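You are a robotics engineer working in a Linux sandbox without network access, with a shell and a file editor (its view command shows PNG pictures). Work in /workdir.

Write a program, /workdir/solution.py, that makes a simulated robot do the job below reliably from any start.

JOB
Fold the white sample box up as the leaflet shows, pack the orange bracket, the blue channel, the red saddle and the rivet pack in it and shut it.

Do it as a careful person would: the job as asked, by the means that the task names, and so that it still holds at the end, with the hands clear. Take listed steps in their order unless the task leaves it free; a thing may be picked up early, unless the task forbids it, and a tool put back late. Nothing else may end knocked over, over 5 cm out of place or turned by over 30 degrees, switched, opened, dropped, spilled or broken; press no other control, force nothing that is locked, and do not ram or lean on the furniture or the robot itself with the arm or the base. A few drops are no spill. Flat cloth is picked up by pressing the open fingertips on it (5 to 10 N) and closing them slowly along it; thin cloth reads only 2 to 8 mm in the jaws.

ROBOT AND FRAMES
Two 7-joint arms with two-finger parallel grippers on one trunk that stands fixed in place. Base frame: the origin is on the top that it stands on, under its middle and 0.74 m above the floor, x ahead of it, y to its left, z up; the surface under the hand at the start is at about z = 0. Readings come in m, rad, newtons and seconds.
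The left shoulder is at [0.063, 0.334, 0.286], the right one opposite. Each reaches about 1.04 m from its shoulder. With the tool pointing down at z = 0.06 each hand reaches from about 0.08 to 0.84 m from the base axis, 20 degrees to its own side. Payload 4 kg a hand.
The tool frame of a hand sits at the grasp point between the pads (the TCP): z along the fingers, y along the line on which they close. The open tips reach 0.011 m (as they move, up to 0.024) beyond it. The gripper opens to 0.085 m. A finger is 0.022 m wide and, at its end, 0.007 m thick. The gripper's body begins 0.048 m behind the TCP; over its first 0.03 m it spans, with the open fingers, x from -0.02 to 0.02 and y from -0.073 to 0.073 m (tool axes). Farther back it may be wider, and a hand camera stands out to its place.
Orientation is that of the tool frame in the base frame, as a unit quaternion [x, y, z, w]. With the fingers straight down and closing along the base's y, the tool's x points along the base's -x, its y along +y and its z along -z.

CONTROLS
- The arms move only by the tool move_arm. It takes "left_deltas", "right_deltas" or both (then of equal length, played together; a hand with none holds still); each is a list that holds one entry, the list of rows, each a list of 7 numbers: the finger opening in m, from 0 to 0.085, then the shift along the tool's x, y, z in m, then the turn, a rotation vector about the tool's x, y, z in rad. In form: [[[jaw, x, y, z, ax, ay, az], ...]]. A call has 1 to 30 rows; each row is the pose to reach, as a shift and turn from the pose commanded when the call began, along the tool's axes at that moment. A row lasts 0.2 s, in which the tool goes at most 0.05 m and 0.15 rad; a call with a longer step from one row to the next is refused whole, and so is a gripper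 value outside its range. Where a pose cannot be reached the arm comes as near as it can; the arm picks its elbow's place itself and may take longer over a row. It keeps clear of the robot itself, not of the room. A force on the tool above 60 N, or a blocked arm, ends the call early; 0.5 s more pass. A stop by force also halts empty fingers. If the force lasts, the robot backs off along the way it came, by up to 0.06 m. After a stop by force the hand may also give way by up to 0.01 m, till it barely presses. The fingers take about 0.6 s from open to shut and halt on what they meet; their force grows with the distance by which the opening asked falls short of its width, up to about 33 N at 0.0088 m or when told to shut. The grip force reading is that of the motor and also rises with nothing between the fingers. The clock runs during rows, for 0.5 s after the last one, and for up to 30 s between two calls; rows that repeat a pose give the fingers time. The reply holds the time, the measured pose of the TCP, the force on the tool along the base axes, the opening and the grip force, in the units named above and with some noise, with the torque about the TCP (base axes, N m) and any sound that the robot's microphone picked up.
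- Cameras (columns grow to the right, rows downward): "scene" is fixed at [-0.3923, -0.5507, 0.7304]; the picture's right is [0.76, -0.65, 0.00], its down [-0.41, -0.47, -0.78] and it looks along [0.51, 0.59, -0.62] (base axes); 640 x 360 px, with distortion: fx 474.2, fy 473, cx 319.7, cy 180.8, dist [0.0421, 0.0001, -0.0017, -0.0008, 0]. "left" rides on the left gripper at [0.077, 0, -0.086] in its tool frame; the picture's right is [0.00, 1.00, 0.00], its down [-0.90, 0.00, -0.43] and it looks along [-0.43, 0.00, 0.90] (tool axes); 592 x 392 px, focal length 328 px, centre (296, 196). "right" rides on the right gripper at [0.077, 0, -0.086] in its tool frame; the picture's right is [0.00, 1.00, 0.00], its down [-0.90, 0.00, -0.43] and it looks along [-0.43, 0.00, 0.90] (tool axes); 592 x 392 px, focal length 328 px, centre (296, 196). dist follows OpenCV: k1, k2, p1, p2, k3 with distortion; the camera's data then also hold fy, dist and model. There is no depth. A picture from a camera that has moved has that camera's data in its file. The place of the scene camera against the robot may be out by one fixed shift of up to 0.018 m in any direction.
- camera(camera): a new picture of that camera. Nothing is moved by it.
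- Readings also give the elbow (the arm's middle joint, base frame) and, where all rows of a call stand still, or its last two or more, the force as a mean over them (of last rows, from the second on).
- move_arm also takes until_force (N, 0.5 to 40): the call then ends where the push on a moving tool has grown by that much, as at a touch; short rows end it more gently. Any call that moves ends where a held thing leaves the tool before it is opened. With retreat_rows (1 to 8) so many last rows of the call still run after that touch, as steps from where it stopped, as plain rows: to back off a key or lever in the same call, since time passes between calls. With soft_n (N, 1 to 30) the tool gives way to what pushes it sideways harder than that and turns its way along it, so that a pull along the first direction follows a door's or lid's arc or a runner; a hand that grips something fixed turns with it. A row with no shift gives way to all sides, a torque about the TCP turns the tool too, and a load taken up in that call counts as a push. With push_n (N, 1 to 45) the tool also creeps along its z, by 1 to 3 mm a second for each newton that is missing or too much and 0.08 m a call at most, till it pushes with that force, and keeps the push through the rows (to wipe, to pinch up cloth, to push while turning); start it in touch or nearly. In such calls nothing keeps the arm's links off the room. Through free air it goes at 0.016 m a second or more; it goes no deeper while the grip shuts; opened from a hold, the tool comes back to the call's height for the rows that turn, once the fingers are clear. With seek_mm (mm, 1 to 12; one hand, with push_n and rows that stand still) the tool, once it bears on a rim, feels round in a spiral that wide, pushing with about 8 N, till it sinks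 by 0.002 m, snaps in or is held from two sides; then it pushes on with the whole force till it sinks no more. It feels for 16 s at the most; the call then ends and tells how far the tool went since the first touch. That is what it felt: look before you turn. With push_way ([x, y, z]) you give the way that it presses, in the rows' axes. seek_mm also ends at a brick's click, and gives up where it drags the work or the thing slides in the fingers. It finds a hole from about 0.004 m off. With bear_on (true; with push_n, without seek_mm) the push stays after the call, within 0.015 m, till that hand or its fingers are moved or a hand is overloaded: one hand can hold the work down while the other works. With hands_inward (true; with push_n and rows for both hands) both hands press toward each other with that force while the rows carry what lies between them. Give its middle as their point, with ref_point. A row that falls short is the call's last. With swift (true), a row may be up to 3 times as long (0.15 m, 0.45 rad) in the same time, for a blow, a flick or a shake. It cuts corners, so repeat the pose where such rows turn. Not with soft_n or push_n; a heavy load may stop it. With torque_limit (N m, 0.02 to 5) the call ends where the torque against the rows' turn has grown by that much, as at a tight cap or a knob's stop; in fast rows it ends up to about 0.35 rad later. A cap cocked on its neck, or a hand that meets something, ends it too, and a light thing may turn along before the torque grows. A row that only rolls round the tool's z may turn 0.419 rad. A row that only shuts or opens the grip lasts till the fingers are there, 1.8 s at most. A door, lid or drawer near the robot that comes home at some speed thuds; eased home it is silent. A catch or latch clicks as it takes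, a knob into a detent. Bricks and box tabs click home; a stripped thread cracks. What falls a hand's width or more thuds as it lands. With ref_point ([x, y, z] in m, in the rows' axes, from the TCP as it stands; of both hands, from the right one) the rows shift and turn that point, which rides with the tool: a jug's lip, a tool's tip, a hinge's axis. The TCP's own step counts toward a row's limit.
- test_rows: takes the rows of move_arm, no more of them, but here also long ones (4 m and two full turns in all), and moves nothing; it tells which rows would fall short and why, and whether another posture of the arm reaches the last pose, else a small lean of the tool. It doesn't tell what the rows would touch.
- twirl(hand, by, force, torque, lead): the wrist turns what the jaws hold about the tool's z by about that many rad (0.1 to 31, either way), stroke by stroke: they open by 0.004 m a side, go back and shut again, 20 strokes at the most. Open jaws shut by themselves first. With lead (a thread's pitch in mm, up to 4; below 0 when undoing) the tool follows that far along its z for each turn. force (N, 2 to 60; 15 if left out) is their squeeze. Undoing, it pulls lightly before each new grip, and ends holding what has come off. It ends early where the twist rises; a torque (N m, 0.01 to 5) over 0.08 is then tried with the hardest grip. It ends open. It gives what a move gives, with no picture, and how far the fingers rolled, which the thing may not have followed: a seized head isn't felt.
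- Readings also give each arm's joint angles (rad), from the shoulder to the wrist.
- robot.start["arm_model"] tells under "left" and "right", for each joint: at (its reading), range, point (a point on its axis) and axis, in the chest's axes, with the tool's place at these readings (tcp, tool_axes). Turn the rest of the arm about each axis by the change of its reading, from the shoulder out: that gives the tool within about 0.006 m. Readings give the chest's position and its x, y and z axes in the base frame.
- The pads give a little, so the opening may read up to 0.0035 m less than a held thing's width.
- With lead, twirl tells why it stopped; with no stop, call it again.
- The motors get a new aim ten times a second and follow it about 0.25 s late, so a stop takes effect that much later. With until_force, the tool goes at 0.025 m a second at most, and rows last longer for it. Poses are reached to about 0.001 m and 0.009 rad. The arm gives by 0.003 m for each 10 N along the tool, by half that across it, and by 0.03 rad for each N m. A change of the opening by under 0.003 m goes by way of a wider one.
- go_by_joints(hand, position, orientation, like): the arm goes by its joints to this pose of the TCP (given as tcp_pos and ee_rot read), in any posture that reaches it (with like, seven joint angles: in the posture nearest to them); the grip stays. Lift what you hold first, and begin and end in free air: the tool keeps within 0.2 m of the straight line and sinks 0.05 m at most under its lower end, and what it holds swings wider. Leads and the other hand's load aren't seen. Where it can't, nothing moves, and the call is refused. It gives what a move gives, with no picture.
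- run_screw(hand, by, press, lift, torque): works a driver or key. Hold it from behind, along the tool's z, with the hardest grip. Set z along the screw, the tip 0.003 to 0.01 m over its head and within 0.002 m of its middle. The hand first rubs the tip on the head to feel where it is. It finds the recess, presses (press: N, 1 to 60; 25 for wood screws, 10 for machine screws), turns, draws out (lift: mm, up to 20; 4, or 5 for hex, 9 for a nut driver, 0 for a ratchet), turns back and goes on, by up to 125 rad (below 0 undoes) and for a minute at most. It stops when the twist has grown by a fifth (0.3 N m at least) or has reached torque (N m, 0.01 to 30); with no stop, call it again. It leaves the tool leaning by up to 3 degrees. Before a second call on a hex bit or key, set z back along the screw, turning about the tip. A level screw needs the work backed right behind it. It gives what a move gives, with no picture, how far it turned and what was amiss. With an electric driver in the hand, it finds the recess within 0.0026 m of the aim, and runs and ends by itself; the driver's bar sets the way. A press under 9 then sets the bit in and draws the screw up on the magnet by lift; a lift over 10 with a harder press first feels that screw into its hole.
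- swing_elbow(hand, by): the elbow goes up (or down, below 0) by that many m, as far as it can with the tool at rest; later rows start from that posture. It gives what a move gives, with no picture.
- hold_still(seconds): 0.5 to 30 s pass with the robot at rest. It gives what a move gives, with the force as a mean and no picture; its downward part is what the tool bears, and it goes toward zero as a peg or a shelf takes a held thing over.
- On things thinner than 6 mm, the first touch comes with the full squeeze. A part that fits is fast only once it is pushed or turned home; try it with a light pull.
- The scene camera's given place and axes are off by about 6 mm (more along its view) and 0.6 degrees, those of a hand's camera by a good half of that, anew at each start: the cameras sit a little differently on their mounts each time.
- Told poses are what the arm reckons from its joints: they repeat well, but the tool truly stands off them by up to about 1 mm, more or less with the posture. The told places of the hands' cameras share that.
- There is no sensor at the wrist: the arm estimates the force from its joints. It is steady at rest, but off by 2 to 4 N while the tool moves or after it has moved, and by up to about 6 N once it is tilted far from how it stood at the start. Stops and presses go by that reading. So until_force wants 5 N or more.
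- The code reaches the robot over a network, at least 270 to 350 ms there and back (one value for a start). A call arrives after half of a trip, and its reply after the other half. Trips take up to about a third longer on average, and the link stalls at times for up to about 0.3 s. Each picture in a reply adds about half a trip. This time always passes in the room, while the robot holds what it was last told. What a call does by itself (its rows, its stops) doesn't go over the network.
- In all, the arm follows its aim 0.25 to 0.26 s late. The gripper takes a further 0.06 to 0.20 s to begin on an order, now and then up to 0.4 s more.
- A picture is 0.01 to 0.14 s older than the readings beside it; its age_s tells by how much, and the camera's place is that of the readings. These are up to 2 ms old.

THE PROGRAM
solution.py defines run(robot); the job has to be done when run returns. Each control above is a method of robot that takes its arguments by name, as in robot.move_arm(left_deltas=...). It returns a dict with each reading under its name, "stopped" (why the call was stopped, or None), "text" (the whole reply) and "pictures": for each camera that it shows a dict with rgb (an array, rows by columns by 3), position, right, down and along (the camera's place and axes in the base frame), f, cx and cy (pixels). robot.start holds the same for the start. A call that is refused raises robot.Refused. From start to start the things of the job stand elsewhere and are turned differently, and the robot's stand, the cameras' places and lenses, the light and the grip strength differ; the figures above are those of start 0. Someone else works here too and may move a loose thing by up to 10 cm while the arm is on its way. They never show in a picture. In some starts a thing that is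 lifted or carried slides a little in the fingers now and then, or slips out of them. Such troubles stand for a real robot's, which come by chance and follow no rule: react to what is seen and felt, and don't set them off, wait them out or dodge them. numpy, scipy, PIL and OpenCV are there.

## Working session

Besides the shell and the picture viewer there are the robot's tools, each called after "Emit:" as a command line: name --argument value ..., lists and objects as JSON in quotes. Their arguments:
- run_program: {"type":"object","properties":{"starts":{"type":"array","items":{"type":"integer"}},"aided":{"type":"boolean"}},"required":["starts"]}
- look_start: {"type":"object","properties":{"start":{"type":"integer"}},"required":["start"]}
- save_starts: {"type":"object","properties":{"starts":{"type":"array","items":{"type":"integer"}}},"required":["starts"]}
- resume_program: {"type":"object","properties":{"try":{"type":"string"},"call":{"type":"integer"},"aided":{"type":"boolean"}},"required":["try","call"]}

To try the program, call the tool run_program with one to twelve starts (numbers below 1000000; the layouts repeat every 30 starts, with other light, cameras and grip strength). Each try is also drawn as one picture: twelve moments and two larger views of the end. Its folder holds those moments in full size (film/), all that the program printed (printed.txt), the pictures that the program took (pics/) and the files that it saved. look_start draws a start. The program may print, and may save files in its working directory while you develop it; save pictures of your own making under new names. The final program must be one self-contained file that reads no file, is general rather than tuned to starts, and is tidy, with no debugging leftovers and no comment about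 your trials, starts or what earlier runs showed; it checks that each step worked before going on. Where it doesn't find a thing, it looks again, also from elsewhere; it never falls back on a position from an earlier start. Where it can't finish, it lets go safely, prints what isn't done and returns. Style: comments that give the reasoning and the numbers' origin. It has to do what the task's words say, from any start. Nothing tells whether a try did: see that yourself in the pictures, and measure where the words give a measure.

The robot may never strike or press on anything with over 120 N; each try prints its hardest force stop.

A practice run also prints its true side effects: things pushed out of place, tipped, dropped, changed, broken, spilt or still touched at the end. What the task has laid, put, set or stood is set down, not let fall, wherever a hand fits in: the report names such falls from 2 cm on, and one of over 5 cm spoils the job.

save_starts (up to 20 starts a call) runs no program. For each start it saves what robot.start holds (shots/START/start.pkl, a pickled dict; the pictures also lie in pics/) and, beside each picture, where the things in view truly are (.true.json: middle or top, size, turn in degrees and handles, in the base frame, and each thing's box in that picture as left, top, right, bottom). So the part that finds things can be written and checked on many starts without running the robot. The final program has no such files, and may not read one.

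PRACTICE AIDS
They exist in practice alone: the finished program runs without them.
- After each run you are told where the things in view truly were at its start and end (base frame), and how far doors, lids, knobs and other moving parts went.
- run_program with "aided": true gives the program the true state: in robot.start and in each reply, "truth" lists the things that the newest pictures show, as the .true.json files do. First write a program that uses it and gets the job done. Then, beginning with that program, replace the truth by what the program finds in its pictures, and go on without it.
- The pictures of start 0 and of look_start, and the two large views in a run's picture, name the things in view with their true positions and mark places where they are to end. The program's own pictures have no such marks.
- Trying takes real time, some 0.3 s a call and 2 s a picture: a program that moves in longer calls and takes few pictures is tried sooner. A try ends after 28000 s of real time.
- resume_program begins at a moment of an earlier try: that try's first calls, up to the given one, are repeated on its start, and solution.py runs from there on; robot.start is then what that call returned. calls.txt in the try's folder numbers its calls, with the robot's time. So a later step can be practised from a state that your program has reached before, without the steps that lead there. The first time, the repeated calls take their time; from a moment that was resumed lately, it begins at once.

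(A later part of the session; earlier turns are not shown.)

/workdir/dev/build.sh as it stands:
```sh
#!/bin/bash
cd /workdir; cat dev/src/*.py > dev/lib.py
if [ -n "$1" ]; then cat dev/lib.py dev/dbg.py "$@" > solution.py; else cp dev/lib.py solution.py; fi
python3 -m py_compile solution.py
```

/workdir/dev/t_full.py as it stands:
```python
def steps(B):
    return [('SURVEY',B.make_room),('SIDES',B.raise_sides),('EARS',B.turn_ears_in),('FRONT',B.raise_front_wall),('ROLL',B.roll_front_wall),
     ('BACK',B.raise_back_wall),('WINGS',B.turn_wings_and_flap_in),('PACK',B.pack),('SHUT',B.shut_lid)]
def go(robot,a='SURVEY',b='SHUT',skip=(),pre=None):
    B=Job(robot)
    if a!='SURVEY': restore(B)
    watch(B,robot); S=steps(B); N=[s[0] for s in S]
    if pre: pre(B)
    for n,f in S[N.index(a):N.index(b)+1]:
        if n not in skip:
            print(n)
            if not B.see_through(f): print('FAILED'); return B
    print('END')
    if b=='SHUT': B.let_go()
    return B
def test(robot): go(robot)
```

```bash
cd /workdir && cat dev/src/50_strokes.py dev/dbg.py; dev/build.sh dev/t_full.py
```

```text
# ---------------------------------------------------------------- strokes
# A stroke is a list of (tool pose, jaw, pace). Those below are given in a crease's frame: origin
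# on the table under the crease, x outward over the flat panel, z up; lengths are in mm.
# Open fingers curl at a push on their backs, so the card is pushed with the shut fingers' narrow
# side. A crease springs back to about 0.55 of the angle that it was held at, so a panel that is
# to stand by itself is folded to some 150 degrees, held for 3 s and let back slowly.

EDGE_AXES = [hand_axes(way, (0, lean)) for lean in (0, 12, -12) for way in (0, 180)]
DWELL = 15      # rows


def tip(x, y, z, axes, pace=2 * SLOW):
    return tip_at(MM * np.array([x, y, z]), axes), 0, pace


def face(x, y, z, axes, pace=2 * SLOW):
    """The shut fingers with their inward side at x and their lowest corner at z."""
    tool = tip(x, y, z, axes)[0]
    tool[0, 3] += MM * x - apply(tool, finger_corners()[::2])[:, 0].min()
    return tool, 0, pace


def corner(x, z, axes, side, pace=2 * SLOW):
    """The shut fingers with the inward (side -1) or outward (1) edge of their tips at x and z."""
    edge = axes @ [0.011 * side * np.sign(axes[0, 0]), 0, tip_length(0)]
    return pose(MM * np.array([x, 0, z]) - edge, axes), 0, pace


def middle(x, y, z, axes, jaw=0):
    """The point midway between the fingertips at a place, with an opening in mm."""
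    return pose(MM * np.array([x, y, z]) - axes[:, 2] * tip_length(jaw * MM), axes), jaw * MM, 2 * SLOW


def holding(x, ys=(0,), leans=(15, 25, 35), asides=(0, -40, 40, -80, 80)):
    """Ways to hold the card down behind a crease, leaning away from the other hand."""
    return [[tip(x, y, CARD, hand_axes(way, (-lean * cosd(aside), lean * sind(aside))))]
            for lean in leans for y in ys for aside in asides for way in (180, 110, 250)]


def fold_up(axes, length, over):
    """Folds a panel that already stands off the table to an angle, and lets it come back."""
    def on_back(angle, radius):
        return face(radius * cosd(angle) + HALF * sind(angle), 0, HALF + radius * sind(angle) - HALF * cosd(angle), axes)

    # Up to square the fingers' side bears on the panel's edge, which is 0.28 of its length above their tips.
    stroke = [face(length + 5, 0, 0.5, axes, EASY)] + [
        face(length * cosd(a) + HALF * sind(a) - np.interp(a, (25, 60), (3, 0.6)), 0, length * (sind(a) - 0.28), axes)
        for a in np.linspace(17, min(over, 92), 12)]
    if over <= 92:
        return stroke + [face(length, 0, 0.6 * length, axes)]
    stroke += [on_back(a, length - 6.5) for a in np.linspace(92, 125, 5)]
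    stroke += [tip(length * cosd(over) + 3, 0, length * sind(over), axes)] * DWELL
    return stroke + [on_back(a, length - 8.5) for a in np.linspace(over - 8, 65, 12)]


def fold_ear(way, lean, end, start, over):
    """Sweeps an ear of a standing side round and lets it back; end is the sign of its crease's y.

    The fingers push low down, where the base keeps the side from giving way. As the ear still
    levers the side out a little, they finish with a push on the side.
    """
    def behind(angle, side):
        ear = turn((0, -1, 0), side, UP * HALF * MM) @ turn((end, 0, 0), angle, MM * np.array([0, end * EAR_AT, HALF]))
        point, inward = apply(ear, MM * np.array([5.5, end * (EAR_AT + 36), 0])), ear[:3, 2]
        point[2] = max(point[2], 0.007)
        tool = tip_at(point, hand_axes(way + 15 * end, lean - 7 * inward[:2]))
        tool[:2, 3] -= inward[:2] * ((apply(tool, finger_corners()) - point) @ inward).max()
        return tool, 0, EASY

    stroke = [behind(a, np.interp(a, (70, 130), (82, 90))) for a in np.linspace(start, over, 19)]
    stroke += stroke[-1:] * DWELL + [behind(a, 90) for a in np.linspace(over, 65, 9)]
    axes = hand_axes(way, lean)
    return stroke + [face(12, end * 82, 25, axes, EASY), face(12, end * 40, 25, axes, EASY),
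                     face(-0.5, end * 40, 25, axes, SLOW), face(12, end * 40, 25, axes, SLOW)]


def crimp(way, angle):
    """Breaks the front wall's upper creases, which a push on its edge would leave straight.

    The upright fingers shut on the slanting wall, just beyond those creases.
    """
    lift = 38 * (sind(angle) - sind(47))
    rows = [(52, 80, 36, 0), (52, 40 + lift, 36, 0), (44, 38, 18, 0), (38, 35, 4, 0), (38, 35, 0, 0)]
    rows += [(40, 25, 0, -12)] * DWELL + [(33, 39, 0, 0), (33, 40, 10, 0), (33, 40, 20, 0), (33, 85, 30, 0)]
    return [middle(x, 0, z, hand_axes(way, (lean, 0)), jaw) for x, z, jaw, lean in rows]


# The path (x, z, lean) on which the flat of the fingertips leads the inner wall's edge over the
# ears. It runs some 5 mm inside of the edge's free path, so that friction keeps hold of it.
ROLL = np.array([(30, 59, 12), (15, 62, 8), (0, 63, 4), (-15, 60, 0), (-25, 52, 0), (-33, 40.5, 0), (-35, 30, 0),
                 (-33, 19, -4), (-25, 12, -8), (-18, 9, -10), (-14, 8, -10), (-24, 7, 0)])


def roll_in(way, aside, angles):
    """Rolls the inner wall in from the given angles of the three creases, and stays in front of it."""
    slopes = np.cumsum(angles)
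    (x, z), spot = [[WALL, ROLL_TOP, INNER], [WALL, ROLL_TOP, 15]] @ np.transpose([cosd(slopes), sind(slopes)]) + (0, HALF)
    if slopes[2] < 112:
        ahead = ROLL[np.argmax(ROLL[:, 0] < x - 5):]
        lean = ahead[0, 2]
        path = [(x + 3, z + 20, lean), (x + 3, z + 4, lean), (x, z - 9, lean), *ahead]
    elif slopes[2] < 200:      # it has been in before and leans too far for that, so it is led by its back
        turns = np.degrees(np.arctan2(spot[1], spot[0])) + np.linspace(0, 88 - angles[0], 6)
        radius = np.hypot(*spot) - 3
        path = [(*(spot + (14, 25)), 0), (*(spot + (13, 4)), 0), *((radius * cosd(a) + 11, radius * sind(a), 0) for a in turns),
                (-25, 45, 0), *ROLL[5:]]
    else:
        path = [(-50, 50, 0), (-50, 19, 0), *ROLL[-5:]]
    return [middle(x, 0, z, hand_axes(way, (lean, aside))) for x, z, lean in path]


def tip_up(axes):
    """Lifts the tray by its front wall about the back crease, and lets it down to where it stays.

    The frame's x runs from that crease to the front wall, whose face is at 119.5; the 4 mm less
    make the friction that lifts it.
    """
    def at(angle, radius=115.5, pace=EASY):
        return face(radius * cosd(angle + 6), 0, HALF + radius * sind(angle + 6), axes, pace)
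    return ([at(0, 128), at(0, pace=SLOW)] + [at(a) for a in np.linspace(0, 91, 16)] + [at(91)] * DWELL
            + [at(a) for a in np.linspace(90, 48, 9)] + [at(48, 135, 2 * SLOW)])


def on_lid(back, lid, along, flap=None):
    """A point (x, z) of the lid's outer face in the back crease's frame, or with flap, of the flap's edge."""
    point, way = np.array([WALL * cosd(back), HALF + WALL * sind(back)]), back + lid
    point += along * np.array([cosd(way), sind(way)])
    if flap is not None:
        way += flap
        point += FLAP * np.array([cosd(way), sind(way)])
    return point + HALF * np.array([sind(way), -cosd(way)])


def lid_finger(back, lid, way, aside, down=0.0, pace=EASY):
    """The fingers behind the lid. As it comes over they move toward its crease, where they also hold the box."""
    slope = back + lid
    if slope < 90:
        x, z = on_lid(back, lid, LID) - (0, 10)
    else:
        x, z = on_lid(back, lid, np.interp(slope, (95, 110, 125), (95, 70, 45)))
    return corner(x, z - down, hand_axes(way, (np.interp(slope, (95, 110, 170, 180), (0, 6, 6, 0)), aside)), -1, pace)


def swing_lid(way, aside, back, lid):
    """Brings the open lid over the tray; the back wall takes most of the turn until it meets the ears."""
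    turns = np.linspace(0, 143 - back - lid, 16)
    backs = np.minimum(back + 0.85 * turns, 90)
    stroke = [lid_finger(b, back + lid + t - b, way, aside) for b, t in zip(backs, turns)]
    return [(pose((0.02, 0, 0)) @ stroke[0][0], 0, 2 * EASY), *stroke]


def bend_flap(way, aside, flap):
    """Bends the flap under the half shut lid, and stays on the front wall as a chute for it.

    Its edge clears the inner wall, whose face is at x = -109.5, only when it is bent beyond 98 degrees.
    """
    def at(lid, angle, shift):
        x, z = on_lid(90, lid, LID, max(angle, flap)) + shift
        return corner(x, z, hand_axes(way, (-7, aside)), 1)
    return [at(60, 0, (-12, -24)), at(60, 0, (-12, -9)), at(61, 46, (0, -9)), at(63, 65, (1, -8)), at(64, 80, (3, -8)),
            at(65, 92, (4, -8)), at(67, 100, (3, -8)), corner(-106, 43, hand_axes(way, (-10, aside)), 1, SLOW)]


# ---- dev only
import json,pickle,time as _time
_log=open('log.txt','w'); _log2=open('log2.txt','w')
def print(*a):
    a=[x.replace(', ',',') if isinstance(x,str) else x for x in a]
    _log.write(' '.join(str(np.round(x,4).tolist()) if isinstance(x,np.ndarray) else (f'{x:.4g}' if isinstance(x,float) else str(x)) for x in a)+'\n'); _log.flush()
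SH={'left side':'LS','right side':'RS','left front ear':'LF','right front ear':'RF','left back ear':'LB','right back ear':'RB','front wall':'FW','wall top':'WT','inner wall':'IW','back wall':'BW','lid':'LID','lid flap':'FL','left lid wing':'LW','right lid wing':'RW'}
TRUTH={}
class Spy:
    def __init__(s,r): s.r=r; s.start=r.start; s.Refused=r.Refused; s.n=0; s.pics=[]; s.calls=[]; s.last=None; s.lastmove=0
    def __getattr__(s,name):
        def f(**kw):
            s.n+=1
            try: r=getattr(s.r,name)(**kw)
            except s.Refused as why:
                s.calls.append((s.n+BASE[0],name,kw,{**(s.last or {}),'text':'REFUSED '+str(why)})); print(f'   [{s.n+BASE[0]} {name}] REFUSED',str(why)[:60]); raise
            if name!='camera': s.calls.append((s.n+BASE[0],name,kw,{k:v for k,v in r.items() if k not in('pictures','truth')}))
            if name=='camera':
                s.pics.append((s.n,kw['camera'],r['pictures'][kw['camera']],r.get('truth'),getattr(s,'last',None)))
                if s.n==s.lastmove+1: TRUTH.clear()
                for t in r.get('truth') or []: TRUTH[t['name']]=t
            elif name!='test_rows':
                s.lastmove=s.n
                s.last={k:v for k,v in r.items() if k not in('pictures','text','truth')}
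                ex=[l for l in r['text'].split('\n') if not l.startswith(('left_','right_','chest','time','stops so far')) and 'joints allow' not in l]
                if name=='go_by_joints':
                    d=np.abs(np.array(kw['like'])-r[kw['hand']+'_joint angles']).max()
                    if d>0.3: print('   POSTURE',kw['hand'],np.round(kw['like'],2),r[kw['hand']+'_joint angles'])
                if ex: print(f'   [{s.n+BASE[0]} {name}]',' / '.join(ex)[:400])
            return r
        return f
def state(robot,tag='',cams=('scene',)):
    T={}
    for cam in cams:
        r=robot.camera(camera=cam); T.update({t['name']:t for t in r['truth']})
    b=T.get('white sample box',{})
    print(f'#{robot.n}',tag,'|',','.join(str(round(x*1000)) for x in b.get('centre',[])),b.get('yaw'),b.get('tilt'),' '.join(f"{v}={T['white sample box '+k]['now']:.0f}" for k,v in SH.items() if 'white sample box '+k in T and abs(T['white sample box '+k]['now'])>0.9))
    return T
def rep(g,tag,hands=HANDS):
    print('  ',tag,*[f"{h[0]} e={((g.tool(h)-g.aim[h])[:3,3]*1000).round(1).tolist()} F={g.force(h).tolist()} w={g.width(h)}" for h in hands])
def run(robot):
    robot=Spy(robot)
    if 'arm_model' not in robot.start: robot.start['arm_model']=ARM_MODEL
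    for t in robot.start.get('truth') or []: TRUTH[t['name']]=t
    try: test(robot)
    except Exception:
        import traceback; print(''.join(l for l in traceback.format_exc().splitlines(True) if l.strip(' ~^\n') and not l.startswith('    '))[-500:])
    finally: pickle.dump(robot.pics,open('pics.pkl','wb')); pickle.dump(robot.calls,open('calls.pkl','wb'))
ARM_MODEL={'left': {'at': [0.62308, 0.49323, -0.02653, 1.39015, 0.01326, 1.25873, 2.49111], 'range': [[-3.05433, 3.05433], [-2.19911, 2.19911], [-3.05433, 3.05433], [0.03491, 2.53073], [-3.05433, 3.05433], [-2.04204, 2.04204], [-3.05433, 3.05433]], 'point': [[0.06, 0.33, -0.1283], [0.0631, 0.3344, 0.0], [0.1477, 0.2814, 0.1853], [0.2248, 0.2182, 0.3707], [0.3788, 0.093, 0.3068], [0.4589, 0.0318, 0.2742], [0.4587, 0.0317, 0.1068]], 'axis': [[0.0, 0.0, -1.0], [0.5836, 0.812, 0.0], [0.3844, -0.2763, 0.8808], [0.6024, 0.7981, -0.0126], [0.7572, -0.5764, -0.3072], [0.6057, 0.7957, 0.0001], [-0.0001, 0.0003, -1.0]], 'slides': [False, False, False, False, False, False, False], 'tcp': [0.4587, 0.0317, -0.0353], 'tool_axes': [[-1.0, 0.0002, 0.0001], [0.0002, 1.0, 0.0003], [-0.0001, 0.0003, -1.0]]}, 'right': {'at': [-0.88244, 0.7477, -1.61111, 1.72892, 0.75136, 1.48248, 2.31588], 'range': [[-3.05433, 3.05433], [-2.19911, 2.19911], [-3.05433, 3.05433], [0.03491, 2.53073], [-3.05433, 3.05433], [-2.04204, 2.04204], [-3.05433, 3.05433]], 'point': [[0.06, -0.33, -0.1283], [0.0558, -0.3334, 0.0], [0.1418, -0.4479, 0.1543], [0.2295, -0.555, 0.3129], [0.3671, -0.3989, 0.2988], [0.4386, -0.3213, 0.2894], [0.4385, -0.3213, 0.1219]], 'axis': [[0.0, 0.0, 1.0], [0.7723, 0.6353, 0.0], [-0.432, 0.5251, -0.7332], [-0.4965, 0.5402, 0.6794], [-0.6754, -0.7321, 0.0885], [-0.735, 0.6781, -0.0007], [-0.0003, 0.0007, 1.0]], 'slides': [False, False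, False, False, False, False, False], 'tcp': [0.4385, -0.3214, -0.0201], 'tool_axes': [[-1.0, 0.0, -0.0003], [0.0, 1.0, -0.0007], [0.0003, -0.0007, -1.0]]}}
PIVOTS={'':('centre',0,0),' back wall':('pivot',59,0),' front wall':('pivot',-59,0),' left side':('pivot',0,96.5),' right side':('pivot',0,-96.5)}
def true_box(T):
    A=[];B=[]
    for k,(f,u,v) in PIVOTS.items():
        if 'white sample box'+k in T: A.append([u/1000,v/1000]); B.append(T['white sample box'+k][f][:2])
    A=np.array(A);B=np.array(B); a,b=A-A.mean(0),B-B.mean(0)
    t=np.degrees(np.arctan2((a[:,0]*b[:,1]-a[:,1]*b[:,0]).sum(),(a*b).sum())) if len(A)>2 else T['white sample box']['yaw']+90
    F=on_table(0,0,t); F[:2,3]=B.mean(0)-F[:2,:2]@A.mean(0); return F
def xyh(F): return ','.join(f'{v:.0f}' for v in (F[0,3]*1000,F[1,3]*1000,heading(F)))
AB={n:SH[n.replace('flap','lid flap').replace(' wing',' lid wing')] for n in PANELS if n!='base' and 'tab' not in n}
TN={n:'white sample box '+n.replace('flap','lid flap').replace(' wing',' lid wing') for n in AB}
SHARE=[0]; _fit=fit_box
def fit_box(*a,**k):
    r=_fit(*a,**k); r[0].share=r[1]; return r
def box_error(box):
    A=[];Q=[]
    for n in ('back wall','front wall','left side','right side'):
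        if TN[n] in TRUTH and 'pivot' in TRUTH[TN[n]]: A.append(apply(box.places['base'],PANELS[n].crease[:3,3]+UP*HALF*MM)); Q.append(TRUTH[TN[n]]['pivot'])
    if len(A)<2: return ''
    A=np.array(A)[:,:2];Q=np.array(Q)[:,:2]; a,b=Q-Q.mean(0),A-A.mean(0); e=(A-Q).mean(0)@box.frame[:2,:2]*1000
    return f"e{e[0]:+.1f}{e[1]:+.1f}{np.degrees(np.arctan2((a[:,0]*b[:,1]-a[:,1]*b[:,0]).sum(),(a*b).sum())):+.1f}"
_dij=dijkstra
def dijkstra(*a,**k):
    r=_dij(*a,**k)
    if r[0][0]>28: print(f'   TRAVEL cost {r[0][0]:.0f}')
    return r
STATES={}; SHOWN={}
def watch(B,robot):
    def tag(): return f"#{robot.n+BASE[0]} t{B.rig.now['time']:.0f}"
    def hook(obj,name,after):
        f=getattr(obj,name)
        def g(*a,**k):
            r=f(*a,**k); after(r,*a); return r
        setattr(obj,name,g)
    def save():
        STATES[robot.n+BASE[0]]=dict(split=B.box.split,frame=B.box.frame,angles=dict(B.box.angles),station=B.station,home=B.home,parts=dict(B.parts),mounts=dict(B.rig.mounts),aim=dict(B.rig.aim),jaw=dict(B.rig.jaw),call=robot.lastmove+BASE[0])
        pickle.dump((STATES,B.ground.__dict__),open('states.pkl','wb'))
    def boxlog(r,*a):
        out=[]
        for n,s in AB.items():
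            v=(round(B.box.angles[n]),round(TRUTH.get(TN[n],{}).get('now',SHOWN.get(n,(0,0))[1])))
            if max(abs(np.subtract(v,SHOWN.get(n,(0,0)))))>1: out.append(f'{s}={v[0]}/{v[1]}'); SHOWN[n]=v
        print(tag(),'box' if r is not False else 'BOX SOUGHT',xyh(B.box.frame),f's{B.box.share:.2f}'+(f" tilt{B.box.angles['base']:.0f}" if abs(B.box.angles['base'])>1 else ''),box_error(B.box),*out); save()
    def partlog(r,name,*a):
        F=B.parts[name]; t=TRUTH.get(name)
        print(tag(),name[:3] if r else name[:3]+' SOUGHT',xyh(F),f"e{((F[:2,3]-t['centre'][:2])*1000).round().astype(int).tolist()} {wrap(heading(F)-t['yaw']-90*('red' in name),360 if 'or' in name else 180):.0f} {'TILT %d'%t['tilt'] if t['tilt'] else ''}" if t else ''); save()
    hook(B,'see_box',boxlog); hook(B,'survey',boxlog); hook(B,'see_part',partlog); B.boxlog=boxlog
    hook(B.rig,'press',lambda r,h,t,n:abs(B.rig.force(h)[2]-n*2650)>6 and print('   press',h[0],n,B.rig.force(h)))
    hook(B,'holds',lambda r,h,w:r or print('   holds',r,w,B.rig.width(h)))
    def probe(t):
        T={}
        for c in HANDS: T.update({x['name']:x for x in robot.camera(camera=c).get('truth') or []})
        R=B.box.frame[:3,:3]; c=T.get('white sample box')
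        print(f'  ({robot.lastmove+BASE[0]})',t,*[f"{AB[n]}={T[TN[n]]['now']:.0f}" for n in PROBE if TN[n] in T],c and (apply(np.linalg.inv(B.box.frame),c['centre'])*1000).round(),*[f"{h[0]} e{((B.rig.tool(h)-B.rig.aim[h])[:3,3]@R*1000).round(1).tolist()} F{(B.rig.force(h)@R).round().astype(int).tolist()}" for h in HANDS])
    B.probe=probe
    def strokelog(r,h,crease,stroke):
        R=(B.box.frame@crease)[:3,:3]
        _log2.write(f"{tag()} {h[0]} n{len(stroke)} e{((B.rig.tool(h)-B.rig.aim[h])[:3,3]@R*1000).round(1).tolist()} F{(B.rig.force(h)@R).round(1).tolist()} other F{(B.rig.force(other(h))@R).round(1).tolist()} split{(B.box.split@R*1000*SIDE[h]).round(1)[:2]}\n"); _log2.flush()
    hook(B,'stroke',strokelog)
    _p=B.rig.travel
    def travel(goals,floor):
        p=next((p for p in PLANS[::-1] if p.goals is goals),None)
        if p and p.ease<0.6: print(f'   plan {p.hand[0]} ease {p.ease:.2f} w{p.work} h{p.help}')
        _p(goals,floor)
    B.rig.travel=travel
    for n in ('plan_one','plan_two'): hook(B.rig,n,lambda r,*a:PLANS.append(r))
PROBE=['back wall','lid','flap','left wing','right wing']; PLANS=[]; BASE=[0]
```

Emit:
run_program --starts '[0,1,2,4,7,12,13,15,16,19,21,28]' --aided true

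```text
start 0: the program ran to its end; ended at 307 s after 100 calls; force stops 0; side effects: none; picture: runs/072_start0/film.png
truly, at the start (base frame, m): white sample box middle [0.117, -0.159, 0.002], turned -102.0 degrees; orange bracket middle [0.004, 0.17, 0.014], turned 27.0 degrees; white sample box inside top [0.118, -0.159, 0.003], turned -102.0 degrees; blue channel middle [0.179, 0.088, 0.012], turned -112.0 degrees; red saddle middle [0.191, -0.323, 0.012], turned 115.0 degrees; rivet pack middle [0.395, 0.046, 0.012], turned -180.0 degrees; leaflet middle [0.485, -0.218, 0.133], turned -98.0 degrees; white sample box lid flap middle [0.334, -0.204, 0.002], turned to 0.0 degrees (shut 90.0, open 0.0); white sample box left lid wing middle [0.29, -0.086, 0.002], turned to 0.0 degrees (shut 90.0, open 0.0); white sample box right lid wing middle [0.247, -0.294, 0.002], turned to 0.0 degrees (shut 90.0, open 0.0); white sample box lid middle [0.266, -0.19, 0.002], turned to -0.0 degrees (shut 90.0, open 0.0); white sample box left back ear middle [0.217, -0.061, 0.002], turned to 0.0 degrees (shut 90.0, open 0.0); white sample box back wall middle [0.194, -0.175, 0.002], turned to -0.0 degrees (shut 90.0, open 0.0); white sample box left side middle [0.14, -0.045, 0.002], turned to 0.0 degrees (shut 90.0, open 0.0); duct tape middle [0.54, 0.37, 0.024], turned -90.0 degrees; white sample box right side middle [0.093, -0.273, 0.002], turned to 0.0 degrees (shut 90.0, open 0.0)
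truly, at the end (base frame, m): white sample box middle [0.117, -0.159, 0.002], turned -102.0 degrees; orange bracket middle [0.212, 0.292, 0.014], turned 28.0 degrees; white sample box inside top [0.118, -0.159, 0.003], turned -102.0 degrees; blue channel middle [0.34, 0.228, 0.012], turned -42.0 degrees; red saddle middle [0.181, -0.412, 0.012], turned 46.0 degrees; rivet pack middle [0.34, 0.324, 0.012], turned -178.0 degrees; white sample box left lid wing middle [0.29, -0.086, 0.002], turned to 0.0 degrees (shut 90.0, open 0.0); white sample box left side middle [0.14, -0.045, 0.002], turned to 0.0 degrees (shut 90.0, open 0.0); white sample box left back ear middle [0.217, -0.061, 0.002], turned to 0.0 degrees (shut 90.0, open 0.0); white sample box left front ear middle [0.062, -0.029, 0.002], turned to 0.0 degrees (shut 90.0, open 0.0); white sample box lid middle [0.266, -0.19, 0.002], turned to -0.0 degrees (shut 90.0, open 0.0); white sample box back wall middle [0.194, -0.175, 0.002], turned to -0.0 degrees (shut 90.0, open 0.0); white sample box front wall middle [0.04, -0.143, 0.002], turned to -0.0 degrees (shut 90.0, open 0.0); white sample box wall top middle [0.017, -0.138, 0.002], turned to -0.0 degrees (shut 90.0, open 0.0); white sample box lid flap middle [0.334, -0.204, 0.002], turned to 0.0 degrees (shut 90.0, open 0.0); white sample box inner wall middle [-0.005, -0.134, 0.002], turned to 0.0 degrees (shut 90.0, open 0.0)
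truly, parts that move: white sample box lid flap turns from 90 (shut) to 0 (open) degrees: 0 at the start, 0 to 0 on the way, 0 at the end; white sample box left lid wing turns from 90 (shut) to 0 (open) degrees: 0 at the start, 0 to 0 on the way, 0 at the end; white sample box right lid wing turns from 90 (shut) to 0 (open) degrees: 0 at the start, 0 to 0 on the way, 0 at the end; white sample box lid turns from 90 (shut) to 0 (open) degrees: -0 at the start, -0 to -0 on the way, -0 at the end; white sample box left back ear turns from 90 (shut) to 0 (open) degrees: 0 at the start, 0 to 0 on the way, 0 at the end; white sample box back wall turns from 90 (shut) to 0 (open) degrees: -0 at the start, -0 to -0 on the way, -0 at the end; white sample box left side turns from 90 (shut) to 0 (open) degrees: 0 at the start, 0 to 0 on the way, 0 at the end; white sample box right side turns from 90 (shut) to 0 (open) degrees: 0 at the start, 0 to 0 on the way, 0 at the end

start 1: the program ran to its end; ended at 202 s after 70 calls; force stops 0; side effects: none; picture: runs/072_start1/film.png
truly, at the start (base frame, m): white sample box middle [0.209, -0.003, 0.002], turned 103.0 degrees; orange bracket middle [0.211, -0.195, 0.014], turned 158.0 degrees; white sample box inside top [0.208, -0.003, 0.003], turned 103.0 degrees; blue channel middle [0.173, -0.286, 0.012], turned 67.0 degrees; red saddle middle [0.079, 0.242, 0.012], turned 128.0 degrees; rivet pack middle [0.002, -0.183, 0.012], turned -165.0 degrees; white sample box inner wall middle [0.33, 0.025, 0.002], turned to 0.0 degrees (shut 90.0, open 0.0); white sample box wall top middle [0.309, 0.02, 0.002], turned to -0.0 degrees (shut 90.0, open 0.0); white sample box front wall middle [0.286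, 0.015, 0.002], turned to -0.0 degrees (shut 90.0, open 0.0); white sample box left front ear middle [0.313, -0.098, 0.002], turned to 0.0 degrees (shut 90.0, open 0.0); white sample box right front ear middle [0.262, 0.128, 0.002], turned to 0.0 degrees (shut 90.0, open 0.0); white sample box left side middle [0.235, -0.116, 0.002], turned to 0.0 degrees (shut 90.0, open 0.0); white sample box right side middle [0.184, 0.111, 0.002], turned to 0.0 degrees (shut 90.0, open 0.0); white sample box back wall middle [0.133, -0.02, 0.002], turned to -0.0 degrees (shut 90.0, open 0.0); white sample box left back ear middle [0.159, -0.133, 0.002], turned to 0.0 degrees (shut 90.0, open 0.0); white sample box right back ear middle [0.108, 0.093, 0.002], turned to 0.0 degrees (shut 90.0, open 0.0)
truly, at the end (base frame, m): white sample box middle [0.209, -0.003, 0.002], turned 103.0 degrees; orange bracket middle [0.276, -0.253, 0.014], turned 155.0 degrees; white sample box inside top [0.208, -0.003, 0.003], turned 103.0 degrees; blue channel middle [0.173, -0.286, 0.012], turned 67.0 degrees; red saddle middle [0.18, 0.292, 0.012], turned 127.0 degrees; rivet pack middle [-0.02, -0.239, 0.012], turned -178.0 degrees; white sample box right front ear middle [0.262, 0.128, 0.002], turned to 0.0 degrees (shut 90.0, open 0.0); white sample box left front ear middle [0.313, -0.098, 0.002], turned to 0.0 degrees (shut 90.0, open 0.0); white sample box inner wall middle [0.33, 0.025, 0.002], turned to 0.0 degrees (shut 90.0, open 0.0); white sample box wall top middle [0.309, 0.02, 0.002], turned to -0.0 degrees (shut 90.0, open 0.0); white sample box front wall middle [0.286, 0.015, 0.002], turned to -0.0 degrees (shut 90.0, open 0.0); white sample box right side middle [0.184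, 0.111, 0.002], turned to 0.0 degrees (shut 90.0, open 0.0); white sample box left side middle [0.235, -0.116, 0.002], turned to 0.0 degrees (shut 90.0, open 0.0); white sample box right back ear middle [0.108, 0.093, 0.002], turned to 0.0 degrees (shut 90.0, open 0.0); white sample box left back ear middle [0.159, -0.133, 0.002], turned to 0.0 degrees (shut 90.0, open 0.0); white sample box back wall middle [0.133, -0.02, 0.002], turned to -0.0 degrees (shut 90.0, open 0.0)
truly, parts that move: white sample box inner wall turns from 90 (shut) to 0 (open) degrees: 0 at the start, 0 to 0 on the way, 0 at the end; white sample box wall top turns from 90 (shut) to 0 (open) degrees: -0 at the start, -0 to -0 on the way, -0 at the end; white sample box front wall turns from 90 (shut) to 0 (open) degrees: -0 at the start, -0 to -0 on the way, -0 at the end; white sample box left front ear turns from 90 (shut) to 0 (open) degrees: 0 at the start, 0 to 0 on the way, 0 at the end; white sample box right front ear turns from 90 (shut) to 0 (open) degrees: 0 at the start, 0 to 0 on the way, 0 at the end; white sample box left side turns from 90 (shut) to 0 (open) degrees: 0 at the start, 0 to 0 on the way, 0 at the end; white sample box right side turns from 90 (shut) to 0 (open) degrees: 0 at the start, 0 to 0 on the way, 0 at the end; white sample box back wall turns from 90 (shut) to 0 (open) degrees: -0 at the start, -0 to -0 on the way, -0 at the end

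start 2: the program ran to its end; ended at 232 s after 85 calls; force stops 0; side effects: none; picture: runs/072_start2/film.png
truly, at the start (base frame, m): white sample box middle [0.146, 0.003, 0.002], turned -99.0 degrees; orange bracket middle [0.21, 0.19, 0.014], turned -136.0 degrees; white sample box inside top [0.147, 0.003, 0.003], turned -99.0 degrees; blue channel middle [0.113, 0.235, 0.012], turned 169.0 degrees; red saddle middle [0.057, -0.198, 0.012], turned 125.0 degrees; rivet pack middle [0.313, 0.19, 0.012], turned 73.0 degrees; leaflet middle [0.497, 0.099, 0.133], turned -93.0 degrees; duct tape middle [0.54, 0.47, 0.024], turned -90.0 degrees; white sample box lid flap middle [0.364, -0.032, 0.002], turned to 0.0 degrees (shut 90.0, open 0.0); white sample box lid middle [0.296, -0.021, 0.002], turned to -0.0 degrees (shut 90.0, open 0.0); white sample box left lid wing middle [0.315, 0.084, 0.002], turned to 0.0 degrees (shut 90.0, open 0.0); white sample box right lid wing middle [0.282, -0.126, 0.002], turned to 0.0 degrees (shut 90.0, open 0.0); white sample box back wall middle [0.224, -0.009, 0.002], turned to -0.0 degrees (shut 90.0, open 0.0); white sample box left back ear middle [0.241, 0.105, 0.002], turned to 0.0 degrees (shut 90.0, open 0.0); white sample box right back ear middle [0.204, -0.123, 0.002], turned to 0.0 degrees (shut 90.0, open 0.0); white sample box left side middle [0.164, 0.118, 0.002], turned to 0.0 degrees (shut 90.0, open 0.0)
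truly, at the end (base frame, m): white sample box middle [0.146, 0.003, 0.002], turned -99.0 degrees; orange bracket middle [0.275, 0.293, 0.014], turned -135.0 degrees; white sample box inside top [0.147, 0.003, 0.003], turned -99.0 degrees; blue channel middle [0.181, 0.293, 0.012], turned 169.0 degrees; red saddle middle [0.18, -0.285, 0.012], turned 124.0 degrees; rivet pack middle [0.339, 0.229, 0.012], turned 73.0 degrees; white sample box right lid wing middle [0.282, -0.126, 0.002], turned to 0.0 degrees (shut 90.0, open 0.0); white sample box left lid wing middle [0.315, 0.084, 0.002], turned to 0.0 degrees (shut 90.0, open 0.0); white sample box left back ear middle [0.241, 0.105, 0.002], turned to 0.0 degrees (shut 90.0, open 0.0); white sample box right back ear middle [0.204, -0.123, 0.002], turned to 0.0 degrees (shut 90.0, open 0.0); white sample box lid middle [0.296, -0.021, 0.002], turned to -0.0 degrees (shut 90.0, open 0.0); white sample box left side middle [0.164, 0.118, 0.002], turned to 0.0 degrees (shut 90.0, open 0.0); white sample box back wall middle [0.224, -0.009, 0.002], turned to -0.0 degrees (shut 90.0, open 0.0); white sample box right side middle [0.127, -0.111, 0.002], turned to 0.0 degrees (shut 90.0, open 0.0); white sample box lid flap middle [0.364, -0.032, 0.002], turned to 0.0 degrees (shut 90.0, open 0.0); leaflet middle [0.497, 0.099, 0.133], turned -93.0 degrees
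truly, parts that move: white sample box lid flap turns from 90 (shut) to 0 (open) degrees: 0 at the start, 0 to 0 on the way, 0 at the end; white sample box lid turns from 90 (shut) to 0 (open) degrees: -0 at the start, -0 to -0 on the way, -0 at the end; white sample box left lid wing turns from 90 (shut) to 0 (open) degrees: 0 at the start, 0 to 0 on the way, 0 at the end; white sample box right lid wing turns from 90 (shut) to 0 (open) degrees: 0 at the start, 0 to 0 on the way, 0 at the end; white sample box back wall turns from 90 (shut) to 0 (open) degrees: -0 at the start, -0 to -0 on the way, -0 at the end; white sample box left back ear turns from 90 (shut) to 0 (open) degrees: 0 at the start, 0 to 0 on the way, 0 at the end; white sample box right back ear turns from 90 (shut) to 0 (open) degrees: 0 at the start, 0 to 0 on the way, 0 at the end; white sample box left side turns from 90 (shut) to 0 (open) degrees: 0 at the start, 0 to 0 on the way, 0 at the end

start 4: the program ran to its end; ended at 220 s after 72 calls; force stops 0; side effects: none; picture: runs/072_start4/film.png
truly, at the start (base frame, m): white sample box middle [0.145, 0.088, 0.002], turned 93.0 degrees; orange bracket middle [0.217, -0.155, 0.014], turned 88.0 degrees; white sample box inside top [0.143, 0.088, 0.003], turned 93.0 degrees; blue channel middle [0.217, -0.222, 0.012], turned 156.0 degrees; red saddle middle [0.286, 0.363, 0.012], turned -124.0 degrees; rivet pack middle [0.01, -0.175, 0.012], turned 161.0 degrees; white sample box inner wall middle [0.269, 0.095, 0.002], turned to 0.0 degrees (shut 90.0, open 0.0); white sample box wall top middle [0.247, 0.093, 0.002], turned to -0.0 degrees (shut 90.0, open 0.0); white sample box front wall middle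 [0.224, 0.092, 0.002], turned to -0.0 degrees (shut 90.0, open 0.0); white sample box left front ear middle [0.231, -0.023, 0.002], turned to 0.0 degrees (shut 90.0, open 0.0); white sample box right side middle [0.139, 0.204, 0.002], turned to 0.0 degrees (shut 90.0, open 0.0); white sample box left side middle [0.151, -0.028, 0.002], turned to 0.0 degrees (shut 90.0, open 0.0)
truly, at the end (base frame, m): white sample box middle [0.145, 0.088, 0.002], turned 93.0 degrees; orange bracket middle [0.212, -0.316, 0.014], turned 159.0 degrees; white sample box inside top [0.143, 0.088, 0.003], turned 93.0 degrees; blue channel middle [0.277, -0.252, 0.012], turned 158.0 degrees; red saddle middle [0.286, 0.363, 0.012], turned -124.0 degrees; rivet pack middle [0.245, 0.292, 0.012], turned 88.0 degrees; white sample box right front ear middle [0.218, 0.208, 0.002], turned to 0.0 degrees (shut 90.0, open 0.0); white sample box left front ear middle [0.231, -0.023, 0.002], turned to 0.0 degrees (shut 90.0, open 0.0); white sample box inner wall middle [0.269, 0.095, 0.002], turned to 0.0 degrees (shut 90.0, open 0.0); white sample box wall top middle [0.247, 0.093, 0.002], turned to -0.0 degrees (shut 90.0, open 0.0); white sample box front wall middle [0.224, 0.092, 0.002], turned to -0.0 degrees (shut 90.0, open 0.0); white sample box left side middle [0.151, -0.028, 0.002], turned to 0.0 degrees (shut 90.0, open 0.0); white sample box right side middle [0.139, 0.204, 0.002], turned to 0.0 degrees (shut 90.0, open 0.0); white sample box left back ear middle [0.073, -0.032, 0.002], turned to 0.0 degrees (shut 90.0, open 0.0); white sample box right back ear middle [0.061, 0.199, 0.002], turned to 0.0 degrees (shut 90.0, open 0.0); white sample box back wall middle [0.066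, 0.084, 0.002], turned to -0.0 degrees (shut 90.0, open 0.0)
truly, parts that move: white sample box inner wall turns from 90 (shut) to 0 (open) degrees: 0 at the start, 0 to 0 on the way, 0 at the end; white sample box wall top turns from 90 (shut) to 0 (open) degrees: -0 at the start, -0 to -0 on the way, -0 at the end; white sample box front wall turns from 90 (shut) to 0 (open) degrees: -0 at the start, -0 to -0 on the way, -0 at the end; white sample box left front ear turns from 90 (shut) to 0 (open) degrees: 0 at the start, 0 to 0 on the way, 0 at the end; white sample box right side turns from 90 (shut) to 0 (open) degrees: 0 at the start, 0 to 0 on the way, 0 at the end; white sample box left side turns from 90 (shut) to 0 (open) degrees: 0 at the start, 0 to 0 on the way, 0 at the end; white sample box right front ear turns from 90 (shut) to 0 (open) degrees: 0 at the start, 0 to 0 on the way, 0 at the end; white sample box back wall turns from 90 (shut) to 0 (open) degrees: -0 at the start, -0 to -0 on the way, -0 at the end

start 7: the program ran to its end; ended at 137 s after 44 calls; force stops 0; side effects: none; picture: runs/072_start7/film.png
truly, at the start (base frame, m): white sample box middle [0.231, -0.011, 0.002], turned 83.0 degrees; orange bracket middle [0.262, -0.269, 0.014], turned -44.0 degrees; white sample box inside top [0.229, -0.011, 0.003], turned 83.0 degrees; blue channel middle [0.195, -0.258, 0.012], turned -81.0 degrees; red saddle middle [0.128, 0.177, 0.012], turned -146.0 degrees; rivet pack middle [0.333, -0.336, 0.012], turned -173.0 degrees; white sample box inner wall middle [0.354, -0.026, 0.002], turned to 0.0 degrees (shut 90.0, open 0.0); white sample box wall top middle [0.332, -0.023, 0.002], turned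 to -0.0 degrees (shut 90.0, open 0.0); white sample box front wall middle [0.309, -0.021, 0.002], turned to -0.0 degrees (shut 90.0, open 0.0); white sample box right front ear middle [0.324, 0.094, 0.002], turned to 0.0 degrees (shut 90.0, open 0.0); white sample box left front ear middle [0.296, -0.136, 0.002], turned to 0.0 degrees (shut 90.0, open 0.0)
truly, at the end (base frame, m): white sample box middle [0.231, -0.011, 0.002], turned 83.0 degrees; orange bracket middle [0.262, -0.269, 0.014], turned -44.0 degrees; white sample box inside top [0.229, -0.011, 0.003], turned 83.0 degrees; blue channel middle [0.195, -0.258, 0.012], turned -81.0 degrees; red saddle middle [0.243, 0.261, 0.012], turned -147.0 degrees; rivet pack middle [0.333, -0.336, 0.012], turned -173.0 degrees; white sample box left back ear middle [0.139, -0.116, 0.002], turned to 0.0 degrees (shut 90.0, open 0.0); white sample box left lid wing middle [0.064, -0.097, 0.002], turned to 0.0 degrees (shut 90.0, open 0.0); white sample box inner wall middle [0.354, -0.026, 0.002], turned to 0.0 degrees (shut 90.0, open 0.0); white sample box left front ear middle [0.296, -0.136, 0.002], turned to 0.0 degrees (shut 90.0, open 0.0); white sample box wall top middle [0.332, -0.023, 0.002], turned to -0.0 degrees (shut 90.0, open 0.0); white sample box left side middle [0.217, -0.126, 0.002], turned to 0.0 degrees (shut 90.0, open 0.0); white sample box front wall middle [0.309, -0.021, 0.002], turned to -0.0 degrees (shut 90.0, open 0.0); white sample box back wall middle [0.153, -0.001, 0.002], turned to -0.0 degrees (shut 90.0, open 0.0); white sample box lid middle [0.08, 0.008, 0.002], turned to -0.0 degrees (shut 90.0, open 0.0); white sample box lid flap middle [0.011, 0.016, 0.002], turned to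 0.0 degrees (shut 90.0, open 0.0)
truly, parts that move: white sample box inner wall turns from 90 (shut) to 0 (open) degrees: 0 at the start, 0 to 0 on the way, 0 at the end; white sample box wall top turns from 90 (shut) to 0 (open) degrees: -0 at the start, -0 to -0 on the way, -0 at the end; white sample box front wall turns from 90 (shut) to 0 (open) degrees: -0 at the start, -0 to -0 on the way, -0 at the end; white sample box right front ear turns from 90 (shut) to 0 (open) degrees: 0 at the start, 0 to 0 on the way, 0 at the end; white sample box left front ear turns from 90 (shut) to 0 (open) degrees: 0 at the start, 0 to 0 on the way, 0 at the end; white sample box left side turns from 90 (shut) to 0 (open) degrees: 0 at the start, 0 to 0 on the way, 0 at the end; white sample box right side turns from 90 (shut) to 0 (open) degrees: 0 at the start, 0 to 0 on the way, 0 at the end; white sample box back wall turns from 90 (shut) to 0 (open) degrees: -0 at the start, -0 to -0 on the way, -0 at the end

start 12: the program ran to its end; ended at 198 s after 60 calls; force stops 0; side effects: none; picture: runs/072_start12/film.png
truly, at the start (base frame, m): white sample box middle [0.161, 0.087, 0.002], turned 112.0 degrees; orange bracket middle [0.193, -0.174, 0.014], turned -133.0 degrees; white sample box inside top [0.159, 0.087, 0.003], turned 112.0 degrees; blue channel middle [0.102, -0.129, 0.012], turned -164.0 degrees; red saddle middle [0.208, 0.344, 0.012], turned -96.0 degrees; rivet pack middle [0.028, -0.234, 0.012], turned -53.0 degrees; white sample box inner wall middle [0.276, 0.134, 0.002], turned to 0.0 degrees (shut 90.0, open 0.0); white sample box left front ear middle [0.278, 0.01, 0.002], turned to 0.0 degrees (shut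 90.0, open 0.0); white sample box wall top middle [0.255, 0.125, 0.002], turned to -0.0 degrees (shut 90.0, open 0.0); white sample box right front ear middle [0.191, 0.225, 0.002], turned to 0.0 degrees (shut 90.0, open 0.0); white sample box front wall middle [0.234, 0.117, 0.002], turned to -0.0 degrees (shut 90.0, open 0.0); white sample box left side middle [0.204, -0.02, 0.002], turned to 0.0 degrees (shut 90.0, open 0.0)
truly, at the end (base frame, m): white sample box middle [0.161, 0.087, 0.002], turned 112.0 degrees; orange bracket middle [0.179, -0.381, 0.014], turned -63.0 degrees; white sample box inside top [0.159, 0.087, 0.003], turned 112.0 degrees; blue channel middle [0.212, -0.284, 0.012], turned -167.0 degrees; red saddle middle [0.208, 0.344, 0.012], turned -96.0 degrees; rivet pack middle [0.028, -0.234, 0.012], turned -53.0 degrees; white sample box right back ear middle [0.045, 0.165, 0.002], turned to 0.0 degrees (shut 90.0, open 0.0); white sample box right lid wing middle [-0.023, 0.128, 0.002], turned to 0.0 degrees (shut 90.0, open 0.0); white sample box right front ear middle [0.191, 0.225, 0.002], turned to 0.0 degrees (shut 90.0, open 0.0); white sample box inner wall middle [0.276, 0.134, 0.002], turned to 0.0 degrees (shut 90.0, open 0.0); white sample box wall top middle [0.255, 0.125, 0.002], turned to -0.0 degrees (shut 90.0, open 0.0); white sample box front wall middle [0.234, 0.117, 0.002], turned to -0.0 degrees (shut 90.0, open 0.0); white sample box right side middle [0.117, 0.195, 0.002], turned to 0.0 degrees (shut 90.0, open 0.0); white sample box back wall middle [0.087, 0.058, 0.002], turned to -0.0 degrees (shut 90.0, open 0.0); white sample box lid middle [0.019, 0.03, 0.002], turned to -0.0 degrees (shut 90.0, open 0.0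); white sample box lid flap middle [-0.045, 0.004, 0.002], turned to 0.0 degrees (shut 90.0, open 0.0)
truly, parts that move: white sample box inner wall turns from 90 (shut) to 0 (open) degrees: 0 at the start, 0 to 0 on the way, 0 at the end; white sample box left front ear turns from 90 (shut) to 0 (open) degrees: 0 at the start, 0 to 0 on the way, 0 at the end; white sample box wall top turns from 90 (shut) to 0 (open) degrees: -0 at the start, -0 to -0 on the way, -0 at the end; white sample box right front ear turns from 90 (shut) to 0 (open) degrees: 0 at the start, 0 to 0 on the way, 0 at the end; white sample box front wall turns from 90 (shut) to 0 (open) degrees: -0 at the start, -0 to -0 on the way, -0 at the end; white sample box left side turns from 90 (shut) to 0 (open) degrees: 0 at the start, 0 to 0 on the way, 0 at the end; white sample box back wall turns from 90 (shut) to 0 (open) degrees: -0 at the start, -0 to -0 on the way, -0 at the end; white sample box lid turns from 90 (shut) to 0 (open) degrees: -0 at the start, -0 to -0 on the way, -0 at the end

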